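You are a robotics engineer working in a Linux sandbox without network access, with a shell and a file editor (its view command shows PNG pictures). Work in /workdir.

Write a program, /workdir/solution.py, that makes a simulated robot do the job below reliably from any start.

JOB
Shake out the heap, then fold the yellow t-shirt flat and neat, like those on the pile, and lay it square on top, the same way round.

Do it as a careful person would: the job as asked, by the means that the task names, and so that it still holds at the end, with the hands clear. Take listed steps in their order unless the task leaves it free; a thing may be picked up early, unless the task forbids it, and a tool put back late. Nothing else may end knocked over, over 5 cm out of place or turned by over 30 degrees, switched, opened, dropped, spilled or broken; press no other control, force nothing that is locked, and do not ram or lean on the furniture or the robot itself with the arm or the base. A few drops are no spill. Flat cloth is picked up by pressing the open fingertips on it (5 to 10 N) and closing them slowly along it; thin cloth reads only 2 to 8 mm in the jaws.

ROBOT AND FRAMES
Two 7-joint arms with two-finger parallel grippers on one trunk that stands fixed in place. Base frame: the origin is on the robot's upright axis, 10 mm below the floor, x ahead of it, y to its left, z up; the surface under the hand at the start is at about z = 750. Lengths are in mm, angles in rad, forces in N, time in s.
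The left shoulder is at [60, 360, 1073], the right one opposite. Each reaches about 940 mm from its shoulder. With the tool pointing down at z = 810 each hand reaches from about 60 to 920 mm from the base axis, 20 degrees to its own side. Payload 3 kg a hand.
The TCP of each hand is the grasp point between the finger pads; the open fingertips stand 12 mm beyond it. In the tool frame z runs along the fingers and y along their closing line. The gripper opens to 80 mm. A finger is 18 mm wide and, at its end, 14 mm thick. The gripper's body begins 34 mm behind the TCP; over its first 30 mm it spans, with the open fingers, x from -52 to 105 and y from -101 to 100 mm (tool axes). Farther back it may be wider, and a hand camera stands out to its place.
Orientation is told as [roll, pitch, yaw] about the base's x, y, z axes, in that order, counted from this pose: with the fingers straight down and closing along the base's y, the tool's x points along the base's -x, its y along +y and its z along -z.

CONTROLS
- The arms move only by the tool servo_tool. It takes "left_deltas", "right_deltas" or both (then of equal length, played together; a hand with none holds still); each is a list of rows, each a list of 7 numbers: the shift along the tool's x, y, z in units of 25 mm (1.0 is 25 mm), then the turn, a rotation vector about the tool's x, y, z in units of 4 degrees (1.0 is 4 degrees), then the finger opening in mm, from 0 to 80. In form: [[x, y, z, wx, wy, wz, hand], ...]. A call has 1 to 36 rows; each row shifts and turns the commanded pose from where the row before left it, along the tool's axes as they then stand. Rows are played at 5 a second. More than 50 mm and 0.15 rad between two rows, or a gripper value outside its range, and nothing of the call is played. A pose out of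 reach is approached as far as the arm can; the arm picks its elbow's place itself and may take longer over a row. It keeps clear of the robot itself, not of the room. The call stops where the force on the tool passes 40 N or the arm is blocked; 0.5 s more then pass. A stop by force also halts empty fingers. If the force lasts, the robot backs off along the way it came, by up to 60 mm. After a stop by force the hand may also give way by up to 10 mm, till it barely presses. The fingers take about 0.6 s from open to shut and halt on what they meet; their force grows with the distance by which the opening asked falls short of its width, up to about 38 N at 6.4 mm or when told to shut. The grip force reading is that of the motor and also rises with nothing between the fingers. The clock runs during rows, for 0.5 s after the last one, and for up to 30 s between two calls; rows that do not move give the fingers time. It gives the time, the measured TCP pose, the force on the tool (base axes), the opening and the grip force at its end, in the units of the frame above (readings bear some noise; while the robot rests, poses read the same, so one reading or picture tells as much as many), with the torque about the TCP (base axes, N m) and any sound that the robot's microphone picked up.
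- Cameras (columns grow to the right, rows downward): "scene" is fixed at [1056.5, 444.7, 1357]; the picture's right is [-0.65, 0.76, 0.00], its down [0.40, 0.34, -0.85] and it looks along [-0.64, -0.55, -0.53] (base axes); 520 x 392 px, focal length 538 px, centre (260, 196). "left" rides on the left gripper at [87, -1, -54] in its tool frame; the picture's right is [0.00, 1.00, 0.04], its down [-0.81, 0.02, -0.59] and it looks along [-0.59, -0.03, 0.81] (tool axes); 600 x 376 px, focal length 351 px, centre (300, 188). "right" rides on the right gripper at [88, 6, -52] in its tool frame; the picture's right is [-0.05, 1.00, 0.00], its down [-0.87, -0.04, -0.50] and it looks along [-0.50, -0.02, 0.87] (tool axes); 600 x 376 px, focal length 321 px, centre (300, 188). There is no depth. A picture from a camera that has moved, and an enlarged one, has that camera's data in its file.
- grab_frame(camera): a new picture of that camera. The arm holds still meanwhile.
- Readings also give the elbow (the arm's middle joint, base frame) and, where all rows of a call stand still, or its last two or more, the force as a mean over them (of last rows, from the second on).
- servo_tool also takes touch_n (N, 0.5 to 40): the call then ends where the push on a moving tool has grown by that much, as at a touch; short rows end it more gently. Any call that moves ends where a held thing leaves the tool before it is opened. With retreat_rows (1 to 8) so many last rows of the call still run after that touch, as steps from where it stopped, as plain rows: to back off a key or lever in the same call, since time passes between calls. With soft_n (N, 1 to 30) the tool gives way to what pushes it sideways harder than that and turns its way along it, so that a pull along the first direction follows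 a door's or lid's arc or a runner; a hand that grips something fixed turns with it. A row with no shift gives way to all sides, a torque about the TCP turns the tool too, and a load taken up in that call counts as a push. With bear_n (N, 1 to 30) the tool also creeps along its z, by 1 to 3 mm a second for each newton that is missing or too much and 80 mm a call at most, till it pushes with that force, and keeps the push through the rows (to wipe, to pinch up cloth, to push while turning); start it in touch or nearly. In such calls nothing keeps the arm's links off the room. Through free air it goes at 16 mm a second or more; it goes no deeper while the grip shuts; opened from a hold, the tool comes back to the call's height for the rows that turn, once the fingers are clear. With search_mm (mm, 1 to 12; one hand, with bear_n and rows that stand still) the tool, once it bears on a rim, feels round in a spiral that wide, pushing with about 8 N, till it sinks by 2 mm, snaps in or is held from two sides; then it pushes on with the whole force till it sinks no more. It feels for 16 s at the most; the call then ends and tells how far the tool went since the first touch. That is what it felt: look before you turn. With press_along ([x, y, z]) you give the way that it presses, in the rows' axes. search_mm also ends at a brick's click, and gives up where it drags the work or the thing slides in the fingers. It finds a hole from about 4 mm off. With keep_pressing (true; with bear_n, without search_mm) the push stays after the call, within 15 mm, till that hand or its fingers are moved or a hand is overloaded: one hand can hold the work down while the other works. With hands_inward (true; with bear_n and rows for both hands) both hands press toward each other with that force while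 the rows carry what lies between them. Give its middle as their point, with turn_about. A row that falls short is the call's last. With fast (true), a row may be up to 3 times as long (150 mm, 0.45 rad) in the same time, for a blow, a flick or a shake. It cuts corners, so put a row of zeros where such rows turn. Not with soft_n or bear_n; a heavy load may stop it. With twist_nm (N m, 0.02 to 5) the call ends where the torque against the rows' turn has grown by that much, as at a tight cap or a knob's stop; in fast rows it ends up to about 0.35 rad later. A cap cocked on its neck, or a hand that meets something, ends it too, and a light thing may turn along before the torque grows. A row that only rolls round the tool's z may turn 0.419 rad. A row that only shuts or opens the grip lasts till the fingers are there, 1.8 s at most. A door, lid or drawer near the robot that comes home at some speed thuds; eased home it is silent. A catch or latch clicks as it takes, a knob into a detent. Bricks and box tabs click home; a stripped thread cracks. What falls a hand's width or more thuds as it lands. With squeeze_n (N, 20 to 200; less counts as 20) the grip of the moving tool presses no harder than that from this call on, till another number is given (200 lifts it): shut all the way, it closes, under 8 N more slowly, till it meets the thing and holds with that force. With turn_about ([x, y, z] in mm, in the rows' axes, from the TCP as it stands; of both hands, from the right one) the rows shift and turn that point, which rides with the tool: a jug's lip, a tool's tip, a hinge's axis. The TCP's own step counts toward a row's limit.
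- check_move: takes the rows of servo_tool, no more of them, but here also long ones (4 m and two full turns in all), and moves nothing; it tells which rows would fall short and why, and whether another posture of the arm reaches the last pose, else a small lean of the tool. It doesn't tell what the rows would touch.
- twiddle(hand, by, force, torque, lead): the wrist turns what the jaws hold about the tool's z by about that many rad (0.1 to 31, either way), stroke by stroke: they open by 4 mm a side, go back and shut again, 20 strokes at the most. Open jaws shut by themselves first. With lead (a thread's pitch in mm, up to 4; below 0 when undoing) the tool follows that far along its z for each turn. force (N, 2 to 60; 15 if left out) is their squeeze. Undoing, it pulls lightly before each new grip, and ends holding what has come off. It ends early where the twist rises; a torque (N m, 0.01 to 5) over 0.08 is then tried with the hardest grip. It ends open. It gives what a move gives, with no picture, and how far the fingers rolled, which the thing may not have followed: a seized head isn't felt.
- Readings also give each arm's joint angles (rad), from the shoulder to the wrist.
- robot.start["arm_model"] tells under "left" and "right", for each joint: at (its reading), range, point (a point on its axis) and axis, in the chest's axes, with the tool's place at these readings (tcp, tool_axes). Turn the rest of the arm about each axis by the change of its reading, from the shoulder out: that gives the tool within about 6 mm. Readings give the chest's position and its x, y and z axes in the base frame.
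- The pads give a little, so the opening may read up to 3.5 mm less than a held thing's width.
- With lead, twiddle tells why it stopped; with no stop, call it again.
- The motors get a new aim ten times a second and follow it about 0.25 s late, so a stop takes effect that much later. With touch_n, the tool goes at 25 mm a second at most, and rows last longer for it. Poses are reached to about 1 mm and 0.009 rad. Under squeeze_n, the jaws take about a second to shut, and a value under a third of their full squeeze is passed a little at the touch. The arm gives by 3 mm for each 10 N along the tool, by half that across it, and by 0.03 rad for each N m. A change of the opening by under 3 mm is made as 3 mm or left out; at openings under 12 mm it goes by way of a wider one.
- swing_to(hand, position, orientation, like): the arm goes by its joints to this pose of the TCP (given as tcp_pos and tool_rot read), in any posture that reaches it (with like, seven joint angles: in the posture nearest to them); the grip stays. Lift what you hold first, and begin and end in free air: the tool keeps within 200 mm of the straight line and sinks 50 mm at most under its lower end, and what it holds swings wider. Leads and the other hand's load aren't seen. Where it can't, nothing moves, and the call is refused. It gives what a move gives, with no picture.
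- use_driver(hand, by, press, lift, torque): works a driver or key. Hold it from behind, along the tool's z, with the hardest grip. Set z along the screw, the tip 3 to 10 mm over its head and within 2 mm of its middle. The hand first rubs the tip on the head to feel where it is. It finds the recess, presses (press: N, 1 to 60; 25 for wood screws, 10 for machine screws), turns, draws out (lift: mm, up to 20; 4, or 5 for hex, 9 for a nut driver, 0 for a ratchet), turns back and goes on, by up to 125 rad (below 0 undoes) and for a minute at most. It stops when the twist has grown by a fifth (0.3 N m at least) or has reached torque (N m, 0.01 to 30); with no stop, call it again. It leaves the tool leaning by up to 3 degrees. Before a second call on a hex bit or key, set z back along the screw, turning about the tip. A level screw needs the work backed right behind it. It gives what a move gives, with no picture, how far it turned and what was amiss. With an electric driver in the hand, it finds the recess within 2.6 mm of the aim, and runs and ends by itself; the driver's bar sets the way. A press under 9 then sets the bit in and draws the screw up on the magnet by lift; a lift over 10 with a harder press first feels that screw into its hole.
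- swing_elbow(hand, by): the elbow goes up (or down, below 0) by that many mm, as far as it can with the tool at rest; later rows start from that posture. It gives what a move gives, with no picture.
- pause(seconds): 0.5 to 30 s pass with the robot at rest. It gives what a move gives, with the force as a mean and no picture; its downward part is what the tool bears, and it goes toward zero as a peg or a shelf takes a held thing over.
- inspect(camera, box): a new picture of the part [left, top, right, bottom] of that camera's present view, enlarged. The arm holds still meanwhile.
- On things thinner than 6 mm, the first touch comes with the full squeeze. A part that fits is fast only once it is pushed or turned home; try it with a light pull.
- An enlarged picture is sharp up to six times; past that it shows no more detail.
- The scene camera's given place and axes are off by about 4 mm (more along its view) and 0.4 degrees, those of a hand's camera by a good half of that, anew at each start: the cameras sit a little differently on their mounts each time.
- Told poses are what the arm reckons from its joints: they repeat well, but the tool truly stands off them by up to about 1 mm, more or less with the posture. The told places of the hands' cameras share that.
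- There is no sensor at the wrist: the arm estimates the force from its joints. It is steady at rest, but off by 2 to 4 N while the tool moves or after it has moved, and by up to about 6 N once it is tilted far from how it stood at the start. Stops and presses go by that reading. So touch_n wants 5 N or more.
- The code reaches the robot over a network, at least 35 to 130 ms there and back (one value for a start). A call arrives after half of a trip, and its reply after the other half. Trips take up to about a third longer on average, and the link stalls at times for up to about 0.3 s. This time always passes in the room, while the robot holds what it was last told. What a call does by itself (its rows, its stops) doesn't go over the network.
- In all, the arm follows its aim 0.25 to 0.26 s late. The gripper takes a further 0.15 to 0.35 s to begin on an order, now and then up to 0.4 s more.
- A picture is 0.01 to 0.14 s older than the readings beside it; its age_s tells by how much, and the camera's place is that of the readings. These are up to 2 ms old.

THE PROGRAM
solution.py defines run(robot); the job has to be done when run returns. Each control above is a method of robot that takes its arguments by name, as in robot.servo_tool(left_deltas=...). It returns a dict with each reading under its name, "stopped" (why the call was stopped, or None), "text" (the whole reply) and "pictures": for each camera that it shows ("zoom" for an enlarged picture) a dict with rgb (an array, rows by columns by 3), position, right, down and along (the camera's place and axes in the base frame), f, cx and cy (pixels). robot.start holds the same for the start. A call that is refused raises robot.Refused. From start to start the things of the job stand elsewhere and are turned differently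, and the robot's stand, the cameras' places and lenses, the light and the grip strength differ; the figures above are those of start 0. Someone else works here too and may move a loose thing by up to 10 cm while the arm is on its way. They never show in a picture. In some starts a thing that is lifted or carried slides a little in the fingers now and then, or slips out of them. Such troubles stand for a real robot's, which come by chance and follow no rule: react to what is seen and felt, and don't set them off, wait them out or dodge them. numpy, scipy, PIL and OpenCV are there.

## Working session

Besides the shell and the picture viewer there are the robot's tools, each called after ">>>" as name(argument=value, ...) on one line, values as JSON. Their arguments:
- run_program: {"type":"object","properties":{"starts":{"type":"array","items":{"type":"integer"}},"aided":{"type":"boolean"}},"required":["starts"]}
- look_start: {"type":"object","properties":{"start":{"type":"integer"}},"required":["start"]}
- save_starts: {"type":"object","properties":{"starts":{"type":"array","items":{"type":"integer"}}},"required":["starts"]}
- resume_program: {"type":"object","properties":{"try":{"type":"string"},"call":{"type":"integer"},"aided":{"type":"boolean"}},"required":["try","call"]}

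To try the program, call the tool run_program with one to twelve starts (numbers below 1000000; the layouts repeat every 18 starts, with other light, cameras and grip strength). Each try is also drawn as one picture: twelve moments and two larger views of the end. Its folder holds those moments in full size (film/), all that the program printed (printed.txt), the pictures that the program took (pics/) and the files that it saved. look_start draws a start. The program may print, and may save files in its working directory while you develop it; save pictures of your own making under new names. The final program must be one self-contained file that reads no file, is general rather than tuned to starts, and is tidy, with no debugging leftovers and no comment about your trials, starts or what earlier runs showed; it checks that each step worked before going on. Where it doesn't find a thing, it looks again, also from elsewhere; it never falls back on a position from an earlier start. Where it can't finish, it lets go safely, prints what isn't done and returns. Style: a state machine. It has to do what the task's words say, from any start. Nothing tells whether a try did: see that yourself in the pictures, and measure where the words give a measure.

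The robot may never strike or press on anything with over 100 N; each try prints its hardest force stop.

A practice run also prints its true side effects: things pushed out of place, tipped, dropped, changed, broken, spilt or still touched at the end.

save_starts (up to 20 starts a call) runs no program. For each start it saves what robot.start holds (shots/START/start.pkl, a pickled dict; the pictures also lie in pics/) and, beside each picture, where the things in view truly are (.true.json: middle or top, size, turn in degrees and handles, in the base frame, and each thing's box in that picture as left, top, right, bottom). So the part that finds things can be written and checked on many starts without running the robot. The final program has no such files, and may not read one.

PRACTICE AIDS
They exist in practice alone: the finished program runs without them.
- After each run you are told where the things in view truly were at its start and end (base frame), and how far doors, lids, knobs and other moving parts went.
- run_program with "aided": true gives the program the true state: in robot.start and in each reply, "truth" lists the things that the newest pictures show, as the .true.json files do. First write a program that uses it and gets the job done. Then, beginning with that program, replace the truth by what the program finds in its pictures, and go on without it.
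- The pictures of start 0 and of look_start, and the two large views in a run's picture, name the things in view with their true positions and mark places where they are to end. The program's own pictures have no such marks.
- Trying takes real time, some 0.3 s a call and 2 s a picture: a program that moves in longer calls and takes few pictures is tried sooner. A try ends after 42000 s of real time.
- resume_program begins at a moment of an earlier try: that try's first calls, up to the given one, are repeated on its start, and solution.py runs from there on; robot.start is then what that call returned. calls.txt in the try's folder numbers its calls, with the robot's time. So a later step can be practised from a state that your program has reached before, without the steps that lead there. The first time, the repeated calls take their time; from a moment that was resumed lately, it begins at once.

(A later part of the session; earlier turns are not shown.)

```bash
cd /workdir && for d in $(ls -d runs/019_* | sort -V); do echo "-- $d"; grep -E "^## hem|TROUBLE|NOTE|^Done|^Not done" $d/log.txt | cut -c1-220; done; cat dev/build.sh; cat dev/var.py; ls dev
```

```text
-- runs/019_start0
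[7] find/feel_down  t=9.8 r13 | l [682, 45, 765] Fz4 o40.0 g0 q0.6,0.9,-0.2,1.5,0.2,0.7,-1.2 NOTE stopped in row 10 (left hand): the force on the tool changed by as much as was asked; the commanded pose now lies on the r
## hem 0.0
Done: the shirt measures 174 x 160 mm and lies within 8 mm of the pile's edges.
-- runs/019_start1
[7] find/feel_down  t=10.8 r14 | l [756, 69, 750] Fz2 o40.0 g0 q0.5,1.1,-0.2,1.2,0.2,0.9,-1.3 NOTE stopped in row 14 (left hand): the force on the tool changed by as much as was asked; the commanded pose now lies on the 
!! TROUBLE fold_left the right hand does not hold the cloth
[52] fold_left/fold_side  t=78.4 r1 | r [471, 89, 823] Fz-0 o26.1 g0 q0.7,0.5,0.1,2.1,-0.9,0.5,-1.4 NOTE right hand out of reach, approached as far as the arm can: row 1 (row 1: the arm would meet the other arm; short by
!! TROUBLE fold_left the right hand fell short by 19 mm
## hem 0.0
Done: the shirt measures 178 x 156 mm and lies within 14 mm of the pile's edges.
-- runs/019_start3
[7] find/feel_down  t=11.0 r16 | l [601, 101, 747] Fz3 o40.0 g0 q0.5,0.7,-0.0,2.0,0.0,0.5,-1.1 NOTE stopped in row 15 (left hand): the force on the tool changed by as much as was asked; the commanded pose now lies on the
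## hem 801.0
!! TROUBLE stack the hem was not gripped along with the collar
## hem 573.75
!! TROUBLE stack the hem was not gripped along with the collar
## hem 83.25
Done: the shirt measures 163 x 149 mm and lies within 17 mm of the pile's edges.
-- runs/019_start4
[7] find/feel_down  t=10.6 r15 | l [674, 90, 752] Fz3 o40.0 g0 q0.5,0.8,-0.1,1.7,0.1,0.6,-1.2 NOTE stopped in row 14 (left hand): the force on the tool changed by as much as was asked; the commanded pose now lies on the 
!! TROUBLE fold_half the shirt seems to have moved
## hem 544.5
!! TROUBLE stack the hem was not gripped along with the collar
## hem 0.0
Done: the shirt measures 171 x 155 mm and lies within 14 mm of the pile's edges.
-- runs/019_start6
[7] find/feel_down  t=10.9 r12 | l [757, 58, 764] Fz2 o40.0 g0 q0.5,1.1,-0.2,1.1,0.2,0.9,-1.2 NOTE stopped in row 10 (left hand): the force on the tool changed by as much as was asked; the commanded pose now lies on the 
[81] stack/carry  t=128.9 r19 | l [508, -31, 814] Fz-0 o2.2 g8 q0.4,0.6,0.3,2.0,-0.3,0.6,-0.5 NOTE stopped in row 3 (left hand): the held thing left the tool; the commanded pose is now the measured one
!! TROUBLE stack stopped in row 3 (left hand): the held thing left the tool; the commanded pose is now the measured one
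[99] stack/carry  t=156.5 r15 | l [499, -32, 812] Fz-0 o2.0 g25 q0.3,0.6,0.4,2.0,-0.4,0.6,-0.5 NOTE stopped in row 3 (left hand): the held thing left the tool; the commanded pose is now the measured one
!! TROUBLE stack stopped in row 3 (left hand): the held thing left the tool; the commanded pose is now the measured one
## hem 0.0
Done: the shirt measures 169 x 152 mm and lies within 10 mm of the pile's edges.
-- runs/019_start7
[7] find/feel_down  t=11.2 r12 | l [718, 75, 758] Fz2 o40.0 g0 q0.6,1.0,-0.2,1.4,0.2,0.8,-1.3 NOTE stopped in row 12 (left hand): the force on the tool changed by as much as was asked; the commanded pose now lies on the 
[79] stack/take/pinch/press  t=125.1 r60 | l [471, -44, 760] Fz4 o7.2 g20 q0.2,0.7,0.5,2.1,-1.1,0.5,0.1 NOTE stops so far: 1, the hardest at 40 N stopped in row 9 (left hand): the force on the tool passed its limit at 40
!! TROUBLE stack stopped in row 9 (left hand): the force on the tool passed its limit at 40 N (the readings are from after the stop); the commanded pose is now the measured one
[80] put_back  t=125.9 r22 | l [477, -38, 771] Fz-2 o6.9 g19 q0.2,0.7,0.6,2.1,-1.0,0.6,0.1 NOTE stops so far: 1, the hardest at 40 N
[81] put_back/stroke_off  t=127.9 r34 | l [477, -28, 841] Fz-1 o50.4 g0 q0.1,0.5,0.7,2.2,-0.9,0.6,-0.0 | r [480, -390, 1093] Fz-0 o50.0 g0 q0.1,-0.4,-0.1,2.4,-0.1,1.1,-1.6 NOTE stops so far: 1, the hardest at 40 N
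[82] stack/see_cloth/survey/part  t=130.1 r21 | l [476, 221, 911] Fz-0 o50.4 g0 q-0.5,-0.1,0.8,2.7,-0.0,0.4,-1.0 | r [480, -390, 1093] Fz1 o50.0 g0 q0.1,-0.4,-0.1,2.4,-0.1,1.1,-1.6 NOTE stops so far: 1, the hardest at 40
[83] stack/see_cloth/survey  t=131.9 r1 | l [559, 99, 1116] Fz-1 o80.0 g0 q0.0,-0.2,0.5,2.4,0.1,0.5,-2.6 | r [555, -132, 1111] Fz1 o80.0 g0 q0.5,-0.2,-0.1,2.4,0.0,0.4,-2.6 NOTE stops so far: 1, the hardest at 40 N
[86] stack/see_pile/close_up/park_right  t=134.0 r1 | r [479, -380, 1022] Fz1 o80.0 g0 q0.1,-0.3,-0.1,2.6,-0.1,0.9,-1.6 NOTE stops so far: 1, the hardest at 40 N
[87] stack/see_pile/close_up  t=136.0 r2 | l [622, 434, 1000] Fz0 o80.0 g0 q-0.1,0.0,0.0,2.4,0.1,0.2,-3.3 NOTE stops so far: 1, the hardest at 40 N
[89] stack/see_packet/close_up/park_right  t=137.1 r1 | r [480, -380, 1023] Fz1 o80.0 g0 q0.1,-0.3,-0.1,2.5,-0.1,0.9,-1.6 NOTE stops so far: 1, the hardest at 40 N
[90] stack/see_packet/close_up  t=139.1 r1 | l [445, -37, 1003] Fz-1 o80.0 g0 q-0.2,0.0,1.0,2.3,-0.7,0.6,-1.7 NOTE stops so far: 1, the hardest at 40 N
[92] stack  t=141.1 r1 | l [439, 86, 992] Fz-2 o80.0 g0 q-0.2,-0.2,0.8,2.4,0.2,0.8,-1.0 NOTE stops so far: 1, the hardest at 40 N
[93] stack/take/enter  t=143.0 r2 | l [448, -34, 818] Fz-2 o74.0 g0 q0.1,0.5,0.6,2.2,-0.9,0.6,0.0 NOTE stops so far: 1, the hardest at 40 N
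[95] stack/take/pinch  t=144.4 r4 | l [448, -34, 764] Fz-1 o74.0 g0 q0.2,0.7,0.5,2.1,-1.1,0.5,0.1 NOTE stops so far: 1, the hardest at 40 N
[96] stack/take/pinch/press  t=147.8 r42 | l [452, -34, 760] Fz10 o7.4 g19 q0.2,0.7,0.5,2.1,-1.1,0.5,0.1 NOTE stops so far: 1, the hardest at 40 N
[97] stack/carry  t=149.6 r25 | l [532, -26, 863] Fz-2 o6.5 g16 q-0.0,0.6,0.8,2.0,-0.6,0.8,-0.4 NOTE stops so far: 1, the hardest at 40 N
[98] stack/hem_dangles/side_view  t=150.8 r18 | r [445, -300, 1004] Fz-1 o80.0 g0 q0.3,-0.4,-0.3,2.8,0.6,0.8,-1.9 NOTE stops so far: 1, the hardest at 40 N
[100] stack/hem_dangles/side_view/park_right  t=152.3 r17 | r [481, -380, 1024] Fz0 o80.0 g0 q0.1,-0.3,-0.1,2.5,-0.1,0.9,-1.6 NOTE stops so far: 1, the hardest at 40 N
## hem 42.75
[101] stack/carry  t=153.7 r20 | l [531, -26, 953] Fz-2 o6.5 g16 q-0.2,0.5,0.9,1.9,-0.5,0.9,-0.5 NOTE stops so far: 1, the hardest at 40 N
[102] stack/carry  t=158.0 r57 | l [669, 434, 1036] Fz-1 o6.3 g15 q-1.1,0.4,1.1,1.9,-0.4,1.1,-2.2 NOTE stops so far: 1, the hardest at 40 N
[103] stack/track_pile/side_view  t=160.0 r25 | r [606, 133, 1124] Fz-0 o80.0 g0 q0.5,0.4,0.2,1.5,0.1,0.9,-0.7 NOTE stops so far: 1, the hardest at 40 N
[105] stack/track_pile/side_view/park_right  t=162.3 r26 | r [481, -379, 1020] Fz2 o80.0 g0 q0.1,-0.3,-0.1,2.6,-0.0,0.9,-1.6 NOTE stops so far: 1, the hardest at 40 N
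[106] stack/carry  t=165.7 r46 | l [654, 453, 814] Fz1 o6.2 g15 q-1.0,0.8,0.8,2.1,-0.7,0.5,-2.2 NOTE stops so far: 1, the hardest at 40 N
[107] stack/stroke_off  t=167.5 r26 | l [625, 481, 882] Fz-3 o50.4 g0 q-1.3,0.6,1.0,2.2,-0.5,0.5,-2.3 NOTE stops so far: 1, the hardest at 40 N
[108] flatten  t=171.8 r4 | l [717, 390, 871] Fz-2 o50.4 g0 q-0.5,0.6,0.5,1.8,-0.4,0.8,-0.6 NOTE stops so far: 1, the hardest at 40 N
[109] flatten  t=173.2 r7 | l [717, 388, 812] Fz-1 o80.0 g0 q-0.5,0.8,0.4,1.8,-0.5,0.7,-0.6 NOTE stops so far: 1, the hardest at 40 N
[110] flatten/press  t=174.6 r26 | l [718, 388, 798] Fz2 o80.0 g0 q-0.4,0.8,0.4,1.7,-0.5,0.7,-0.6 NOTE stops so far: 1, the hardest at 40 N
[111] flatten  t=175.8 r18 | l [711, 392, 869] Fz-0 o80.0 g0 q-0.5,0.6,0.5,1.8,-0.4,0.8,-0.6 NOTE stops so far: 1, the hardest at 40 N
[112] flatten  t=177.2 r6 | l [712, 394, 811] Fz-1 o20.0 g0 q-0.5,0.7,0.4,1.8,-0.4,0.7,-0.6 NOTE stops so far: 1, the hardest at 40 N
[113] flatten/press  t=178.6 r22 | l [713, 393, 797] Fz2 o20.0 g0 q-0.4,0.8,0.4,1.8,-0.4,0.7,-0.6 NOTE stops so far: 1, the hardest at 40 N
[114] flatten  t=180.0 r15 | l [681, 424, 870] Fz-1 o20.0 g0 q-0.6,0.5,0.5,1.9,-0.4,0.7,-0.7 NOTE stops so far: 1, the hardest at 40 N
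[115] flatten  t=181.6 r12 | l [681, 425, 811] Fz0 o40.1 g0 q-0.5,0.7,0.4,1.9,-0.4,0.7,-0.6 NOTE stops so far: 1, the hardest at 40 N
[116] flatten/press  t=183.0 r30 | l [681, 425, 803] Fz2 o40.1 g0 q-0.5,0.7,0.4,1.9,-0.4,0.6,-0.6 NOTE stops so far: 1, the hardest at 40 N
[117] flatten  t=184.2 r18 | l [659, 446, 870] Fz-2 o40.0 g0 q-0.6,0.5,0.5,2.0,-0.3,0.7,-0.7 NOTE stops so far: 1, the hardest at 40 N
[118] flatten  t=185.8 r13 | l [661, 447, 811] Fz-0 o70.0 g0 q-0.5,0.6,0.4,2.0,-0.4,0.6,-0.7 NOTE stops so far: 1, the hardest at 40 N
[119] flatten/press  t=187.2 r28 | l [660, 447, 802] Fz2 o70.0 g0 q-0.5,0.6,0.4,2.0,-0.4,0.6,-0.7 NOTE stops so far: 1, the hardest at 40 N
[120] flatten  t=188.4 r21 | l [657, 450, 871] Fz-1 o70.0 g0 q-0.6,0.5,0.5,2.0,-0.3,0.7,-0.7 NOTE stops so far: 1, the hardest at 40 N
[121] flatten  t=189.8 r10 | l [656, 450, 811] Fz0 o19.5 g0 q-0.5,0.6,0.4,2.0,-0.4,0.6,-0.7 NOTE stops so far: 1, the hardest at 40 N
[122] flatten/press  t=191.2 r44 | l [657, 450, 801] Fz3 o19.5 g0 q-0.5,0.6,0.4,2.0,-0.4,0.6,-0.7 NOTE stops so far: 1, the hardest at 40 N
[123] flatten  t=192.4 r25 | l [635, 471, 870] Fz-1 o19.6 g0 q-0.6,0.4,0.4,2.1,-0.3,0.7,-0.8 NOTE stops so far: 1, the hardest at 40 N
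[124] flatten  t=193.8 r14 | l [636, 471, 810] Fz1 o79.6 g0 q-0.6,0.6,0.4,2.1,-0.4,0.6,-0.7 NOTE stops so far: 1, the hardest at 40 N
[125] flatten/press  t=195.2 r43 | l [636, 471, 798] Fz1 o79.6 g0 q-0.6,0.6,0.4,2.1,-0.4,0.6,-0.7 NOTE stops so far: 1, the hardest at 40 N
[126] flatten  t=196.6 r34 | l [628, 478, 871] Fz-2 o79.6 g0 q-0.6,0.4,0.4,2.1,-0.3,0.7,-0.8 NOTE stops so far: 1, the hardest at 40 N
[127] flatten  t=198.0 r13 | l [630, 479, 811] Fz-1 o29.9 g0 q-0.6,0.6,0.4,2.1,-0.4,0.6,-0.8 NOTE stops so far: 1, the hardest at 40 N
[128] flatten/press  t=199.4 r40 | l [629, 478, 797] Fz2 o29.9 g0 q-0.6,0.6,0.3,2.1,-0.4,0.5,-0.7 NOTE stops so far: 1, the hardest at 40 N
[129] flatten  t=201.4 r23 | l [631, 478, 966] Fz-1 o29.9 g0 q-0.7,0.3,0.5,2.1,-0.2,0.9,-0.9 NOTE stops so far: 1, the hardest at 40 N
[130] check/side_view  t=204.3 r3 | r [615, 202, 956] Fz-2 o80.0 g0 q0.6,0.7,0.2,1.6,0.5,0.3,-1.0 NOTE stops so far: 1, the hardest at 40 N
[132] check/side_view/park_right  t=207.4 r3 | r [478, -378, 1022] Fz-1 o80.0 g0 q0.0,-0.3,-0.1,2.6,-0.0,0.9,-1.6 NOTE stops so far: 1, the hardest at 40 N
[133] check/see_packet/close_up/park_right  t=208.3 r1 | r [480, -379, 1024] Fz-0 o80.0 g0 q0.0,-0.3,-0.1,2.5,-0.0,0.9,-1.6 NOTE stops so far: 1, the hardest at 40 N
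[134] check/see_packet/close_up  t=210.9 r2 | l [620, 434, 1001] Fz-1 o79.8 g0 q-0.8,0.0,0.7,2.5,0.2,0.2,-3.3 NOTE stops so far: 1, the hardest at 40 N
Done: the shirt measures 158 x 159 mm and lies within 15 mm of the pile's edges.
-- runs/019_start8
[7] find/feel_down  t=10.2 r15 | l [720, 118, 762] Fz-1 o40.0 g0 q0.5,0.9,-0.1,1.5,0.1,0.7,-1.3 NOTE stopped in row 11 (left hand): the force on the tool changed by as much as was asked; the commanded pose now lies on th
## hem 0.0
Done: the shirt measures 159 x 143 mm and lies within 14 mm of the pile's edges.
-- runs/019_start9
[7] find/feel_down  t=10.8 r15 | l [722, 98, 750] Fz1 o40.1 g0 q0.6,1.0,-0.3,1.4,0.4,0.8,-1.4 NOTE stopped in row 14 (left hand): the force on the tool changed by as much as was asked; the commanded pose now lies on the 
## hem 607.5
!! TROUBLE stack the hem was not gripped along with the collar
## hem 931.5
!! TROUBLE stack the hem was not gripped along with the collar
## hem 0.0
Done: the shirt measures 162 x 147 mm and lies within 16 mm of the pile's edges.
-- runs/019_start10
[7] find/feel_down  t=10.7 r15 | l [662, 81, 751] Fz1 o40.0 g0 q0.5,0.8,-0.1,1.7,0.1,0.6,-1.2 NOTE stopped in row 14 (left hand): the force on the tool changed by as much as was asked; the commanded pose now lies on the 
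## hem 0.0
Done: the shirt measures 154 x 138 mm and lies within 17 mm of the pile's edges.
-- runs/019_start11
[7] find/feel_down  t=10.5 r13 | l [581, 40, 758] Fz2 o40.0 g0 q0.5,0.7,0.0,1.9,-0.0,0.5,-1.0 NOTE stopped in row 12 (left hand): the force on the tool changed by as much as was asked; the commanded pose now lies on the 
[80] stack/take/pinch/press  t=121.7 r23 | l [478, -8, 762] Fz2 o48.1 g0 q0.5,0.6,0.1,2.2,-0.7,0.3,-0.2 NOTE stops so far: 1, the hardest at 42 N stopped in row 6 (left hand): the force on the tool passed its limit at 42
!! TROUBLE stack stopped in row 6 (left hand): the force on the tool passed its limit at 42 N (the readings are from after the stop); the commanded pose is now the measured one
[81] put_back  t=123.0 r21 | l [477, -6, 774] Fz-0 o1.9 g41 q0.5,0.6,0.1,2.2,-0.6,0.3,-0.2 NOTE stops so far: 1, the hardest at 42 N
[82] put_back/stroke_off  t=125.0 r21 | l [477, 4, 844] Fz-1 o50.5 g0 q0.4,0.4,0.2,2.3,-0.5,0.4,-0.4 | r [480, -391, 1093] Fz-0 o50.0 g0 q-0.5,-0.4,0.4,2.4,0.2,1.1,-1.8 NOTE stops so far: 1, the hardest at 42 N
[83] stack/see_cloth/survey/part  t=126.9 r4 | l [476, 220, 914] Fz-0 o50.5 g0 q0.1,-0.1,0.2,2.7,-0.1,0.4,-1.1 | r [480, -392, 1094] Fz1 o50.0 g0 q-0.5,-0.4,0.4,2.4,0.2,1.1,-1.8 NOTE stops so far: 1, the hardest at 42 N
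[84] stack/see_cloth/survey  t=129.0 r1 | l [556, 119, 1111] Fz-2 o79.9 g0 q0.4,-0.2,0.0,2.4,-0.1,0.4,-2.7 | r [563, -125, 1105] Fz0 o79.9 g0 q-0.1,-0.3,0.6,2.5,0.1,0.3,-2.6 NOTE stops so far: 1, the hardest at 42 N
[87] stack/see_pile/close_up/park_right  t=131.8 r2 | r [481, -379, 1023] Fz-1 o79.9 g0 q-0.5,-0.4,0.4,2.5,0.2,0.9,-1.8 NOTE stops so far: 1, the hardest at 42 N
[88] stack/see_pile/close_up  t=134.1 r2 | l [456, 423, 999] Fz-1 o79.9 g0 q0.1,-0.5,-0.5,3.0,-0.4,0.1,-3.2 NOTE stops so far: 1, the hardest at 42 N
[90] stack/see_packet/close_up/park_right  t=135.1 r1 | r [481, -380, 1023] Fz-1 o79.9 g0 q-0.5,-0.3,0.4,2.5,0.2,0.9,-1.8 NOTE stops so far: 1, the hardest at 42 N
[91] stack/see_packet/close_up  t=137.6 r2 | l [485, 6, 998] Fz-1 o79.9 g0 q-0.1,-0.0,0.8,2.4,-0.8,0.5,-1.9 NOTE stops so far: 1, the hardest at 42 N
[93] stack  t=139.9 r2 | l [474, 113, 994] Fz-0 o79.9 g0 q-0.2,-0.1,0.8,2.4,0.1,0.8,-1.0 NOTE stops so far: 1, the hardest at 42 N
[94] stack/take/enter  t=141.5 r1 | l [480, -7, 819] Fz0 o79.9 g0 q0.2,0.5,0.5,2.2,-0.8,0.5,-0.2 NOTE stops so far: 1, the hardest at 42 N
[96] stack/take/pinch  t=143.1 r8 | l [481, -6, 764] Fz2 o79.9 g0 q0.3,0.6,0.4,2.2,-0.9,0.4,-0.1 NOTE stops so far: 2, the hardest at 42 N stopped in row 3 (left hand): the force on the tool passed its limit at 40 N (the
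!! TROUBLE stack stopped in row 3 (left hand): the force on the tool passed its limit at 40 N (the readings are from after the stop); the commanded pose is now the measured one
[97] put_back/stroke_off  t=145.4 r19 | l [481, 3, 834] Fz-0 o50.0 g0 q0.1,0.5,0.5,2.2,-0.8,0.5,-0.2 | r [480, -391, 1092] Fz0 o50.0 g0 q-0.5,-0.4,0.4,2.4,0.2,1.1,-1.8 NOTE stops so far: 2, the hardest at 42 N
[98] stack/see_cloth/survey/part  t=146.7 r1 | l [480, 220, 914] Fz0 o50.0 g0 q-0.3,-0.1,0.7,2.7,-0.0,0.4,-1.1 | r [480, -390, 1092] Fz0 o50.0 g0 q-0.5,-0.4,0.4,2.4,0.2,1.1,-1.8 NOTE stops so far: 2, the hardest at 42 N
[99] stack/see_cloth/survey  t=148.8 r1 | l [556, 118, 1111] Fz-2 o79.9 g0 q0.1,-0.2,0.3,2.4,0.1,0.4,-2.8 | r [564, -126, 1105] Fz-2 o79.9 g0 q-0.1,-0.3,0.6,2.5,0.1,0.3,-2.6 NOTE stops so far: 2, the hardest at 42 N
< truncated lines 123-135 >
...,3.0,-0.0,0.1,-3.5 NOTE stops so far: 3, the hardest at 42 N
[120] stack/see_packet/close_up/park_right  t=174.6 r1 | r [480, -378, 1024] Fz-0 o79.9 g0 q-0.5,-0.4,0.4,2.5,0.2,0.9,-1.8 NOTE stops so far: 3, the hardest at 42 N
[121] stack/see_packet/close_up  t=176.6 r1 | l [483, 5, 1000] Fz-1 o79.9 g0 q-0.8,-0.2,1.5,2.4,-0.4,0.4,-2.1 NOTE stops so far: 3, the hardest at 42 N
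[123] stack  t=178.7 r1 | l [483, 113, 993] Fz1 o79.9 g0 q-0.7,-0.2,1.2,2.4,0.3,0.9,-1.2 NOTE stops so far: 3, the hardest at 42 N
[124] stack/unwind swing_to t=181.5 r2 | l [520, 330, 1050] Fz0 o79.9 g0 q0.1,-0.2,-0.0,2.4,0.0,1.0,-1.5 NOTE stops so far: 3, the hardest at 42 N
[125] stack/take/enter  t=183.2 r1 | l [490, -6, 818] Fz1 o79.9 g0 q0.5,0.5,0.2,2.2,-0.5,0.4,-0.4 NOTE stops so far: 3, the hardest at 42 N
[127] stack/take/pinch  t=184.5 r5 | l [491, -8, 765] Fz3 o79.9 g0 q0.6,0.6,0.1,2.2,-0.6,0.3,-0.3 NOTE stops so far: 3, the hardest at 42 N
[128] stack/take/pinch/press  t=191.7 r97 | l [494, -8, 760] Fz9 o6.8 g22 q0.6,0.6,0.1,2.2,-0.6,0.3,-0.3 NOTE stops so far: 3, the hardest at 42 N
[129] stack/carry  t=193.4 r24 | l [566, -2, 856] Fz-1 o6.5 g21 q0.3,0.5,0.4,1.9,-0.3,0.7,-0.7 NOTE stops so far: 3, the hardest at 42 N
[130] stack/hem_dangles/side_view  t=194.4 r11 | r [473, -278, 992] Fz-2 o79.9 g0 q-0.3,-0.3,0.3,2.6,0.7,0.9,-1.9 NOTE stops so far: 3, the hardest at 42 N
[132] stack/hem_dangles/side_view/park_right  t=195.4 r11 | r [480, -379, 1023] Fz-0 o79.9 g0 q-0.5,-0.3,0.4,2.5,0.2,0.9,-1.8 NOTE stops so far: 3, the hardest at 42 N
## hem 0.0
[133] stack/carry  t=196.6 r13 | l [566, -2, 945] Fz-1 o6.5 g21 q0.2,0.4,0.4,1.9,-0.2,0.9,-0.7 NOTE stops so far: 3, the hardest at 42 N
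[134] stack/carry  t=199.8 r37 | l [499, 416, 1026] Fz-0 o6.5 g20 q-0.2,-0.3,0.1,2.5,0.0,0.9,-1.9 NOTE stops so far: 3, the hardest at 42 N
[135] stack/track_pile/side_view  t=202.5 r33 | r [465, 109, 1111] Fz-0 o79.9 g0 q-0.1,0.2,1.0,1.9,-0.0,1.0,-0.6 NOTE stops so far: 3, the hardest at 42 N
[137] stack/track_pile/side_view/park_right  t=205.3 r38 | r [480, -378, 1023] Fz1 o79.9 g0 q-0.5,-0.4,0.4,2.5,0.2,0.9,-1.8 NOTE stops so far: 3, the hardest at 42 N
[138] stack/carry  t=208.6 r52 | l [487, 418, 814] Fz-1 o6.5 g20 q-0.5,0.3,0.4,2.7,0.7,-0.1,-2.5 NOTE stops so far: 3, the hardest at 42 N
[139] stack/stroke_off  t=210.7 r30 | l [439, 427, 873] Fz-0 o39.4 g0 q-0.8,-0.1,0.8,2.9,0.9,0.1,-2.6 NOTE stops so far: 3, the hardest at 42 N
[140] flatten  t=214.3 r3 | l [565, 405, 872] Fz-0 o39.4 g0 q-0.7,0.3,0.6,2.4,-0.3,0.6,-0.1 NOTE stops so far: 3, the hardest at 42 N
[141] flatten  t=215.6 r9 | l [566, 405, 811] Fz0 o79.4 g0 q-0.6,0.4,0.5,2.3,-0.4,0.4,0.0 NOTE stops so far: 3, the hardest at 42 N
[142] flatten/press  t=217.0 r23 | l [566, 405, 802] Fz2 o79.4 g0 q-0.6,0.4,0.4,2.3,-0.4,0.4,0.1 NOTE stops so far: 3, the hardest at 42 N
[143] flatten  t=218.2 r18 | l [560, 406, 871] Fz0 o79.4 g0 q-0.7,0.2,0.6,2.4,-0.3,0.6,-0.1 NOTE stops so far: 3, the hardest at 42 N
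[144] flatten  t=219.5 r8 | l [559, 405, 811] Fz0 o20.0 g0 q-0.6,0.4,0.4,2.4,-0.4,0.4,0.0 NOTE stops so far: 3, the hardest at 42 N
[145] flatten/press  t=220.9 r24 | l [559, 406, 799] Fz3 o20.0 g0 q-0.6,0.4,0.4,2.4,-0.4,0.4,0.0 NOTE stops so far: 3, the hardest at 42 N
[146] flatten  t=222.2 r17 | l [514, 414, 870] Fz-0 o20.0 g0 q-0.7,0.1,0.6,2.5,-0.1,0.5,-0.2 NOTE stops so far: 3, the hardest at 42 N
[147] flatten  t=223.6 r9 | l [516, 413, 812] Fz0 o40.0 g0 q-0.6,0.3,0.4,2.5,-0.4,0.4,-0.0 NOTE stops so far: 3, the hardest at 42 N
[148] flatten/press  t=224.9 r31 | l [516, 413, 801] Fz3 o40.0 g0 q-0.6,0.3,0.4,2.5,-0.4,0.3,0.0 NOTE stops so far: 3, the hardest at 42 N
[149] flatten  t=226.2 r27 | l [484, 418, 870] Fz-0 o40.0 g0 q-0.7,0.1,0.6,2.6,-0.1,0.5,-0.3 NOTE stops so far: 3, the hardest at 42 N
[150] flatten  t=227.6 r13 | l [485, 419, 811] Fz0 o69.9 g0 q-0.7,0.3,0.4,2.6,-0.4,0.3,-0.1 NOTE stops so far: 3, the hardest at 42 N
[151] flatten/press  t=228.9 r58 | l [486, 420, 803] Fz3 o69.9 g0 q-0.6,0.3,0.4,2.6,-0.4,0.3,-0.0 NOTE stops so far: 3, the hardest at 42 N
[152] flatten  t=230.1 r36 | l [480, 419, 870] Fz-0 o69.9 g0 q-0.7,0.0,0.6,2.7,-0.1,0.5,-0.3 NOTE stops so far: 3, the hardest at 42 N
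[153] flatten  t=231.9 r23 | l [481, 420, 811] Fz-0 o20.2 g0 q-0.7,0.3,0.4,2.6,-0.4,0.3,-0.1 NOTE stops so far: 3, the hardest at 42 N
[154] flatten/press  t=233.3 r37 | l [481, 419, 801] Fz2 o20.2 g0 q-0.6,0.3,0.4,2.6,-0.4,0.3,-0.0 NOTE stops so far: 3, the hardest at 42 N
[155] flatten  t=234.4 r33 | l [450, 426, 871] Fz-2 o20.2 g0 q-0.8,-0.0,0.6,2.7,0.1,0.4,-0.4 NOTE stops so far: 3, the hardest at 42 N
[156] flatten  t=236.3 r23 | l [452, 425, 811] Fz-0 o79.9 g0 q-0.7,0.2,0.5,2.7,-0.3,0.3,-0.1 NOTE stops so far: 3, the hardest at 42 N
[157] flatten/press  t=237.7 r36 | l [452, 425, 802] Fz2 o79.9 g0 q-0.7,0.2,0.4,2.7,-0.4,0.3,-0.0 NOTE stops so far: 3, the hardest at 42 N
[158] flatten  t=238.8 r26 | l [441, 427, 870] Fz-1 o79.9 g0 q-0.8,-0.1,0.6,2.8,0.1,0.4,-0.4 NOTE stops so far: 3, the hardest at 42 N
[159] flatten  t=240.2 r9 | l [442, 426, 812] Fz1 o30.2 g0 q-0.7,0.2,0.5,2.7,-0.4,0.3,-0.1 NOTE stops so far: 3, the hardest at 42 N
[160] flatten/press  t=241.5 r30 | l [441, 426, 800] Fz0 o30.2 g0 q-0.7,0.2,0.4,2.7,-0.4,0.2,-0.0 NOTE stops so far: 3, the hardest at 42 N
[161] flatten  t=242.7 r21 | l [441, 427, 970] Fz-1 o30.2 g0 q-0.7,-0.4,0.6,2.7,0.3,0.8,-0.6 NOTE stops so far: 3, the hardest at 42 N
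[162] check/side_view  t=245.6 r3 | r [467, 184, 941] Fz-1 o79.9 g0 q0.3,0.5,0.7,2.0,0.1,0.3,-0.8 NOTE stops so far: 3, the hardest at 42 N
[164] check/side_view/park_right  t=248.6 r2 | r [478, -380, 1021] Fz2 o79.9 g0 q-0.5,-0.4,0.5,2.6,0.2,0.9,-1.8 NOTE stops so far: 3, the hardest at 42 N
[165] check/see_packet/close_up/park_right  t=249.4 r1 | r [480, -380, 1023] Fz0 o79.9 g0 q-0.5,-0.4,0.5,2.5,0.2,0.9,-1.8 NOTE stops so far: 3, the hardest at 42 N
[166] check/see_packet/close_up  t=252.3 r2 | l [455, 424, 999] Fz-1 o79.9 g0 q0.0,-0.5,-0.2,3.0,-0.0,0.1,-3.4 NOTE stops so far: 3, the hardest at 42 N
Not done: the shirt is on the pile, but not square: its edges are up to 26 mm off those of the pile, and cloth sticks out by 4 mm.
-- runs/019_start14
[7] find/feel_down  t=10.4 r14 | l [594, 55, 757] Fz2 o40.0 g0 q0.6,0.7,-0.0,1.9,0.1,0.5,-1.1 NOTE stopped in row 12 (left hand): the force on the tool changed by as much as was asked; the commanded pose now lies on the 
## hem 0.0
Done: the shirt measures 178 x 162 mm and lies within 14 mm of the pile's edges.
-- runs/019_start101
[7] find/feel_down  t=10.3 r12 | l [582, 41, 758] Fz3 o40.0 g0 q0.7,0.7,-0.1,1.9,0.1,0.5,-1.1 NOTE stopped in row 11 (left hand): the force on the tool changed by as much as was asked; the commanded pose now lies on the 
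[87] stack/take/pinch/press  t=135.8 r26 | l [482, 3, 762] Fz2 o31.3 g1 q0.1,0.7,0.5,2.2,-1.1,0.5,-0.0 NOTE stops so far: 1, the hardest at 42 N stopped in row 6 (left hand): the force on the tool passed its limit at 42 
!! TROUBLE stack stopped in row 6 (left hand): the force on the tool passed its limit at 42 N (the readings are from after the stop); the commanded pose is now the measured one
[88] put_back  t=137.4 r26 | l [481, 3, 773] Fz1 o7.8 g22 q0.1,0.6,0.5,2.2,-1.1,0.5,-0.0 NOTE stops so far: 1, the hardest at 42 N
[89] put_back/stroke_off  t=139.1 r20 | l [481, 14, 843] Fz1 o50.5 g0 q-0.0,0.5,0.7,2.3,-0.9,0.5,-0.2 | r [480, -390, 1093] Fz-1 o49.9 g0 q0.0,-0.4,-0.1,2.4,-0.0,1.1,-1.6 NOTE stops so far: 1, the hardest at 42 N
[90] stack/see_cloth/survey/part  t=140.4 r1 | l [482, 219, 914] Fz0 o50.5 g0 q-0.5,-0.1,0.9,2.7,0.1,0.4,-1.2 | r [480, -390, 1093] Fz-0 o49.9 g0 q0.0,-0.4,-0.1,2.4,-0.0,1.1,-1.6 NOTE stops so far: 1, the hardest at 42 N
[91] stack/see_cloth/survey  t=143.0 r2 | l [553, 133, 1103] Fz0 o80.0 g0 q0.0,-0.3,0.4,2.5,0.3,0.4,-2.9 | r [551, -110, 1114] Fz-0 o79.7 g0 q0.5,-0.2,-0.0,2.4,-0.0,0.4,-2.5 NOTE stops so far: 1, the hardest at 42 N
[94] stack/see_pile/close_up/park_right  t=145.8 r2 | r [480, -379, 1024] Fz0 o79.7 g0 q0.1,-0.3,-0.1,2.5,-0.0,0.9,-1.6 NOTE stops so far: 1, the hardest at 42 N
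[95] stack/see_pile/close_up  t=147.5 r1 | l [451, 427, 991] Fz1 o80.0 g0 q0.0,-0.5,-0.3,3.0,-0.0,0.2,-3.4 NOTE stops so far: 1, the hardest at 42 N
[97] stack/see_packet/close_up/park_right  t=149.2 r1 | r [480, -381, 1022] Fz-0 o79.7 g0 q0.1,-0.3,-0.1,2.6,-0.0,0.9,-1.6 NOTE stops so far: 1, the hardest at 42 N
[98] stack/see_packet/close_up  t=151.8 r1 | l [469, 21, 993] Fz-1 o80.0 g0 q-0.5,-0.2,1.2,2.5,-0.5,0.4,-2.1 NOTE stops so far: 1, the hardest at 42 N
[100] stack  t=154.7 r2 | l [471, 122, 994] Fz-0 o80.0 g0 q-0.5,-0.2,1.0,2.4,0.2,0.9,-1.2 NOTE stops so far: 1, the hardest at 42 N
[101] stack/take/enter  t=157.4 r2 | l [475, 4, 820] Fz0 o65.1 g0 q-0.0,0.5,0.7,2.2,-1.0,0.5,-0.1 NOTE stops so far: 1, the hardest at 42 N
[103] stack/take/pinch  t=159.4 r11 | l [474, 3, 764] Fz-1 o65.1 g0 q0.1,0.7,0.6,2.2,-1.1,0.5,0.0 NOTE stops so far: 1, the hardest at 42 N
[104] stack/take/pinch/press  t=161.0 r19 | l [475, 3, 762] Fz4 o20.1 g2 q0.1,0.7,0.6,2.2,-1.1,0.5,0.0 NOTE stops so far: 2, the hardest at 55 N stopped in row 6 (left hand): the force on the tool passed its limit at 55 
!! TROUBLE stack stopped in row 6 (left hand): the force on the tool passed its limit at 55 N (the readings are from after the stop); the commanded pose is now the measured one
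[105] put_back  t=162.4 r19 | l [474, 3, 772] Fz-0 o8.4 g29 q0.1,0.7,0.6,2.2,-1.1,0.5,-0.0 NOTE stops so far: 2, the hardest at 55 N
[106] put_back/stroke_off  t=164.1 r21 | l [474, 13, 842] Fz-0 o50.5 g0 q-0.1,0.5,0.7,2.3,-0.9,0.5,-0.2 | r [479, -391, 1093] Fz1 o49.9 g0 q0.0,-0.4,-0.1,2.4,-0.0,1.1,-1.6 NOTE stops so far: 2, the hardest at 55 N
[107] stack/see_cloth/survey/part  t=165.5 r5 | l [474, 220, 913] Fz-1 o50.5 g0 q-0.5,-0.1,0.9,2.7,0.1,0.4,-1.3 | r [479, -391, 1093] Fz-0 o49.9 g0 q0.0,-0.4,-0.1,2.4,-0.0,1.1,-1.6 NOTE stops so far: 2, the hardest at 55
[108] stack/see_cloth/survey  t=168.0 r2 | l [553, 134, 1103] Fz0 o80.0 g0 q0.0,-0.3,0.4,2.5,0.3,0.4,-2.9 | r [550, -109, 1114] Fz2 o79.7 g0 q0.5,-0.2,-0.0,2.4,-0.0,0.4,-2.5 NOTE stops so far: 2, the hardest at 55 N
[111] stack/see_pile/close_up/park_right  t=170.1 r1 | r [480, -380, 1023] Fz-0 o79.7 g0 q0.1,-0.3,-0.1,2.5,-0.0,0.9,-1.6 NOTE stops so far: 2, the hardest at 55 N
[112] stack/see_pile/close_up  t=172.6 r2 | l [452, 427, 993] Fz-2 o80.0 g0 q0.0,-0.5,-0.3,3.0,-0.0,0.2,-3.4 NOTE stops so far: 2, the hardest at 55 N
[114] stack/see_packet/close_up/park_right  t=174.3 r1 | r [479, -379, 1023] Fz1 o79.7 g0 q0.1,-0.3,-0.1,2.6,-0.0,0.9,-1.6 NOTE stops so far: 2, the hardest at 55 N
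[115] stack/see_packet/close_up  t=176.1 r1 | l [451, 19, 993] Fz-1 o80.0 g0 q-0.4,-0.2,1.2,2.5,-0.4,0.4,-2.1 NOTE stops so far: 2, the hardest at 55 N
[117] stack  t=178.9 r2 | l [456, 120, 992] Fz0 o80.0 g0 q-0.4,-0.2,0.9,2.5,0.3,0.9,-1.2 NOTE stops so far: 2, the hardest at 55 N
[118] stack/take/enter  t=181.8 r2 | l [461, 2, 819] Fz-1 o69.1 g0 q-0.1,0.6,0.7,2.3,-1.0,0.5,-0.0 NOTE stops so far: 2, the hardest at 55 N
[120] stack/take/pinch  t=183.2 r6 | l [460, 1, 764] Fz3 o69.1 g0 q0.1,0.7,0.6,2.2,-1.2,0.5,0.1 NOTE stops so far: 2, the hardest at 55 N
[121] stack/take/pinch/press  t=184.8 r18 | l [460, 1, 762] Fz1 o52.1 g1 q0.1,0.7,0.6,2.2,-1.2,0.5,0.1 NOTE stops so far: 3, the hardest at 55 N stopped in row 6 (left hand): the force on the tool passed its limit at 42 
!! TROUBLE stack stopped in row 6 (left hand): the force on the tool passed its limit at 42 N (the readings are from after the stop); the commanded pose is now the measured one
[122] put_back  t=186.8 r22 | l [460, -1, 772] Fz1 o3.4 g36 q0.0,0.7,0.6,2.2,-1.2,0.5,0.1 NOTE stops so far: 3, the hardest at 55 N
[123] put_back/stroke_off  t=189.3 r16 | l [460, 9, 843] Fz-0 o49.6 g0 q-0.1,0.5,0.8,2.3,-0.9,0.5,-0.1 | r [480, -389, 1093] Fz1 o49.9 g0 q0.1,-0.4,-0.1,2.4,-0.0,1.1,-1.6 NOTE stops so far: 3, the hardest at 55 N
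[124] stack/see_cloth/survey/part  t=191.1 r1 | l [461, 220, 914] Fz-1 o49.6 g0 q-0.5,-0.2,0.9,2.7,0.2,0.4,-1.3 | r [480, -388, 1093] Fz-1 o49.9 g0 q0.1,-0.4,-0.1,2.4,-0.0,1.1,-1.6 NOTE stops so far: 3, the hardest at 55
[125] stack/see_cloth/survey  t=193.2 r1 | l [553, 136, 1104] Fz-0 o79.7 g0 q-0.0,-0.3,0.4,2.5,0.3,0.4,-2.9 | r [551, -107, 1114] Fz-1 o79.7 g0 q0.5,-0.2,-0.0,2.4,-0.1,0.4,-2.5 NOTE stops so far: 3, the hardest at 55 N
[128] stack/see_pile/close_up/park_right  t=195.5 r1 | r [478, -380, 1022] Fz2 o79.7 g0 q0.1,-0.3,-0.1,2.6,-0.0,0.9,-1.6 NOTE stops so far: 3, the hardest at 55 N
[129] stack/see_pile/close_up  t=197.0 r1 | l [452, 427, 993] Fz1 o79.7 g0 q0.0,-0.5,-0.3,3.0,-0.0,0.2,-3.5 NOTE stops so far: 3, the hardest at 55 N
[131] stack/see_packet/close_up/park_right  t=198.2 r1 | r [480, -380, 1023] Fz-0 o79.7 g0 q0.1,-0.3,-0.1,2.5,-0.0,0.9,-1.6 NOTE stops so far: 3, the hardest at 55 N
[132] stack/see_packet/close_up  t=199.9 r1 | l [451, 18, 994] Fz1 o79.7 g0 q-0.4,-0.2,1.1,2.5,-0.4,0.4,-2.1 NOTE stops so far: 3, the hardest at 55 N
[134] stack  t=202.1 r2 | l [457, 120, 993] Fz-0 o79.7 g0 q-0.4,-0.2,1.0,2.4,0.3,0.9,-1.2 NOTE stops so far: 3, the hardest at 55 N
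[135] stack/take/enter  t=204.8 r2 | l [463, 2, 819] Fz-1 o71.6 g0 q-0.0,0.5,0.7,2.3,-1.0,0.5,-0.0 NOTE stops so far: 3, the hardest at 55 N
[137] stack/take/pinch  t=206.3 r7 | l [462, 1, 764] Fz3 o71.6 g0 q0.1,0.7,0.6,2.2,-1.2,0.5,0.1 NOTE stops so far: 4, the hardest at 55 N stopped in row 3 (left hand): the force on the tool passed its limit at 40 N (the 
!! TROUBLE stack stopped in row 3 (left hand): the force on the tool passed its limit at 40 N (the readings are from after the stop); the commanded pose is now the measured one
[138] put_back/stroke_off  t=208.7 r15 | l [462, 10, 833] Fz1 o49.6 g0 q-0.1,0.5,0.7,2.3,-0.9,0.5,-0.1 | r [481, -390, 1093] Fz0 o49.9 g0 q0.1,-0.4,-0.1,2.4,-0.1,1.1,-1.6 NOTE stops so far: 4, the hardest at 55 N
Not done: the shirt is not folded on the pile. This step failed: Carry the packet by its collar and hem, and lay it on the pile, fold first. (stopped in row 3 (left hand): the force on the tool passed its limit at 40 N (
#!/bin/bash
cd /workdir
if [ "$1" = final ]; then cat src/*.py > solution.py; else cat src/*.py dev/ids.py dev/dbg.py dev/var.py dev/tail.py > solution.py; fi
python3 -c "import ast;ast.parse(open('solution.py').read());exec(open('solution.py').read())" && wc -l solution.py
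A=dict(tilt=10,sink=0.08);P=dict(pile_open=40,pile_path=((12,2),(35,12),(48,60)))
VARIANTS={"all":dict(),
3:dict(), 4:dict(A), 9:dict(A), 10:dict(P), 0:dict(), 11:dict(A,**P),
14:dict(P), 8:dict(A,**P), 6:dict(), 7:dict(A), 1:dict(P), 101:dict(A,**P)}
base.py
build.sh
common.py
dbg.py
e1.py
e2.py
e3.py
e4.py
hem.py
ids.py
land.py
lay.py
mkids.py
mkres.py
mock.py
mock2.py
multi.py
off.py
res.sh
sep.py
side.py
src014
src016
src018
t1.py
t10.py
t11.py
t12.py
t2.py
t3.py
t4.py
t5.py
t6.py
t7.py
t8.py
t9.py
tail.py
tops.py
var.py
view.py
```

```bash
cd /workdir && W=2000 python3 dev/tops.py 019 240 stack:left:1 check:left:-1; cat dev/tops.py; cat dev/hem.py
```

```text
# usage: tops.py RUN px stage[:hand]...   ortho crops of the last picture of each stage
import sys,os,glob,pickle,cv2,numpy as np
sys.path.insert(0,'dev')
ds=sorted(glob.glob(f'runs/{sys.argv[1]}_*'),key=lambda d:(int(''.join(c for c in d.split('start')[1].split('_')[0] if c.isdigit())),d))
if os.environ.get("S"): ds=[d for d in ds if d.split("start")[1].split('_')[0] in os.environ["S"].split()]
H=int(sys.argv[2]);rows=[]
SZ={'find':(400,470,3),'shake':(400,460,4),'smooth':(400,460,4),'fold_left':(400,340,6),'fold_right':(400,230,8),'fold_half':(250,240,20),'check':(250,240,62),'stack':(250,240,36)}
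for d in ds:
    P=[(f,pickle.load(open(f,'rb'))) for f in sorted(glob.glob(d+'/p*.pkl'))];row=[]
    for st in sys.argv[3:]:
        st,_,h=st.partition(':');h,_,k=h.partition(':');raw=st.endswith('!');st=st.rstrip('!')
        c=[p for f,p in P if p['tag'].split('/')[0]==st and f.endswith((h or 'left')+'.pkl')]
        L,W,z=SZ.get(st,(250,240,20));res=L/H;w=int(W/res) if not raw else H*600//376
        try: p=c[int(k or -1)]
        except IndexError: row.append(np.zeros((H,w,3),'uint8'));continue
        im=cv2.imdecode(p['rgb'],1)[:,:,::-1].copy()
        if raw: o=cv2.resize(im,(w,H),interpolation=cv2.INTER_AREA)
        else:
            T=p['truth'];zt=p.get('table') or T['linen board']['foot_top_z'][0]
            if 'yellow t-shirt' in T and st not in('check','stack'):
                y=T['yellow t-shirt'];ctr=np.array(y['centre'][:2])+[-12*(L>300),-20*(st=='fold_left')]
            else: ctr=(p['position']+p['along']*(zt-p['position'][2])/p['along'][2])[:2]+([15,0] if st in('check','stack') else [25,(-20 if h!='right' else 20)-55*(st=='fold_left')])
            A,B=np.meshgrid((H/2-np.arange(H))*res,(w/2-np.arange(w))*res,indexing='ij')
            Q=np.stack([ctr[0]+A,ctr[1]+B,np.full_like(A,zt+z)],-1)-p['position'];dd=np.maximum(Q@p['along'],1)
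            o=cv2.remap(im,(p['cx']-.5+p['f']*(Q@p['right'])/dd).astype('f'),(p['cy']-.5+p['f']*(Q@p['down'])/dd).astype('f'),cv2.INTER_CUBIC)
        o=np.clip(o*(235/max(np.percentile(o.max(-1),97),1)),0,255).astype('uint8');row.append(o)
    r=np.ascontiguousarray(np.hstack(row));cv2.putText(r,d.split('start')[1],(3,16),0,.55,(255,0,0),2);rows.append(np.pad(r,((0,2),(0,4),(0,0))))
cols=max(1,min(len(rows),int(os.environ.get('W',1700))//rows[0].shape[1]))
while len(rows)%cols: rows.append(rows[0]*0)
cv2.imwrite('pics/sheet.png',np.vstack([np.hstack(rows[k:k+cols]) for k in range(0,len(rows),cols)]))
from t5 import *
ims=[]
for k in sys.argv[1:]:
    r,s=k.split('_');d=f'runs/{r}_start{s}';L=open(d+'/log.txt').read();S=state(d,'check') or state(d,'stack')
    n=re.findall(r'\[(\d+)\] stack/hem_dangles/side_view/view',L)[0]
    h,v=lv(f'{d}/p{int(n):03d}_right.pkl');F=S['packet'];im=v.picture['rgb'][:,:,::-1].copy()
    im=np.clip(im*(235/np.percentile(im.max(-1),97)),0,255).astype('uint8')
    for s_ in (-80,-40,0,40,80):
        px=v.pixels(np.c_[F.at(np.array([s_,s_]),np.array([-80,80.])),[S['table']]*2]);cv2.polylines(im,[px.astype('int32')],False,(255,0,0),1)
    c=v.pixels(np.r_[F.origin,S['table']+60])
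    im=cv2.getRectSubPix(im,(220,200),(float(c[0]),float(c[1])))[::-1,::-1]
    im=cv2.resize(im,None,fx=1.3,fy=1.3,interpolation=cv2.INTER_CUBIC);cv2.putText(im,k,(3,16),0,.55,(255,0,0),2);ims.append(im)
    T=v.picture['truth']['yellow t-shirt'];print(k,[np.r_[F.local(np.array(p[:2])),p[2]-S['table']].round().astype(int).tolist() for p in T['own_corners'][:2]],re.findall(r'stack/take/pinch/press.*?(\d+)\] (Fz\S+ o\S+ g\S+)',L),round(S['table']))
while len(ims)%6: ims.append(ims[0]*0)
cv2.imwrite('pics/a.png',np.vstack([np.hstack(ims[k:k+6]) for k in range(0,len(ims),6)]))
```

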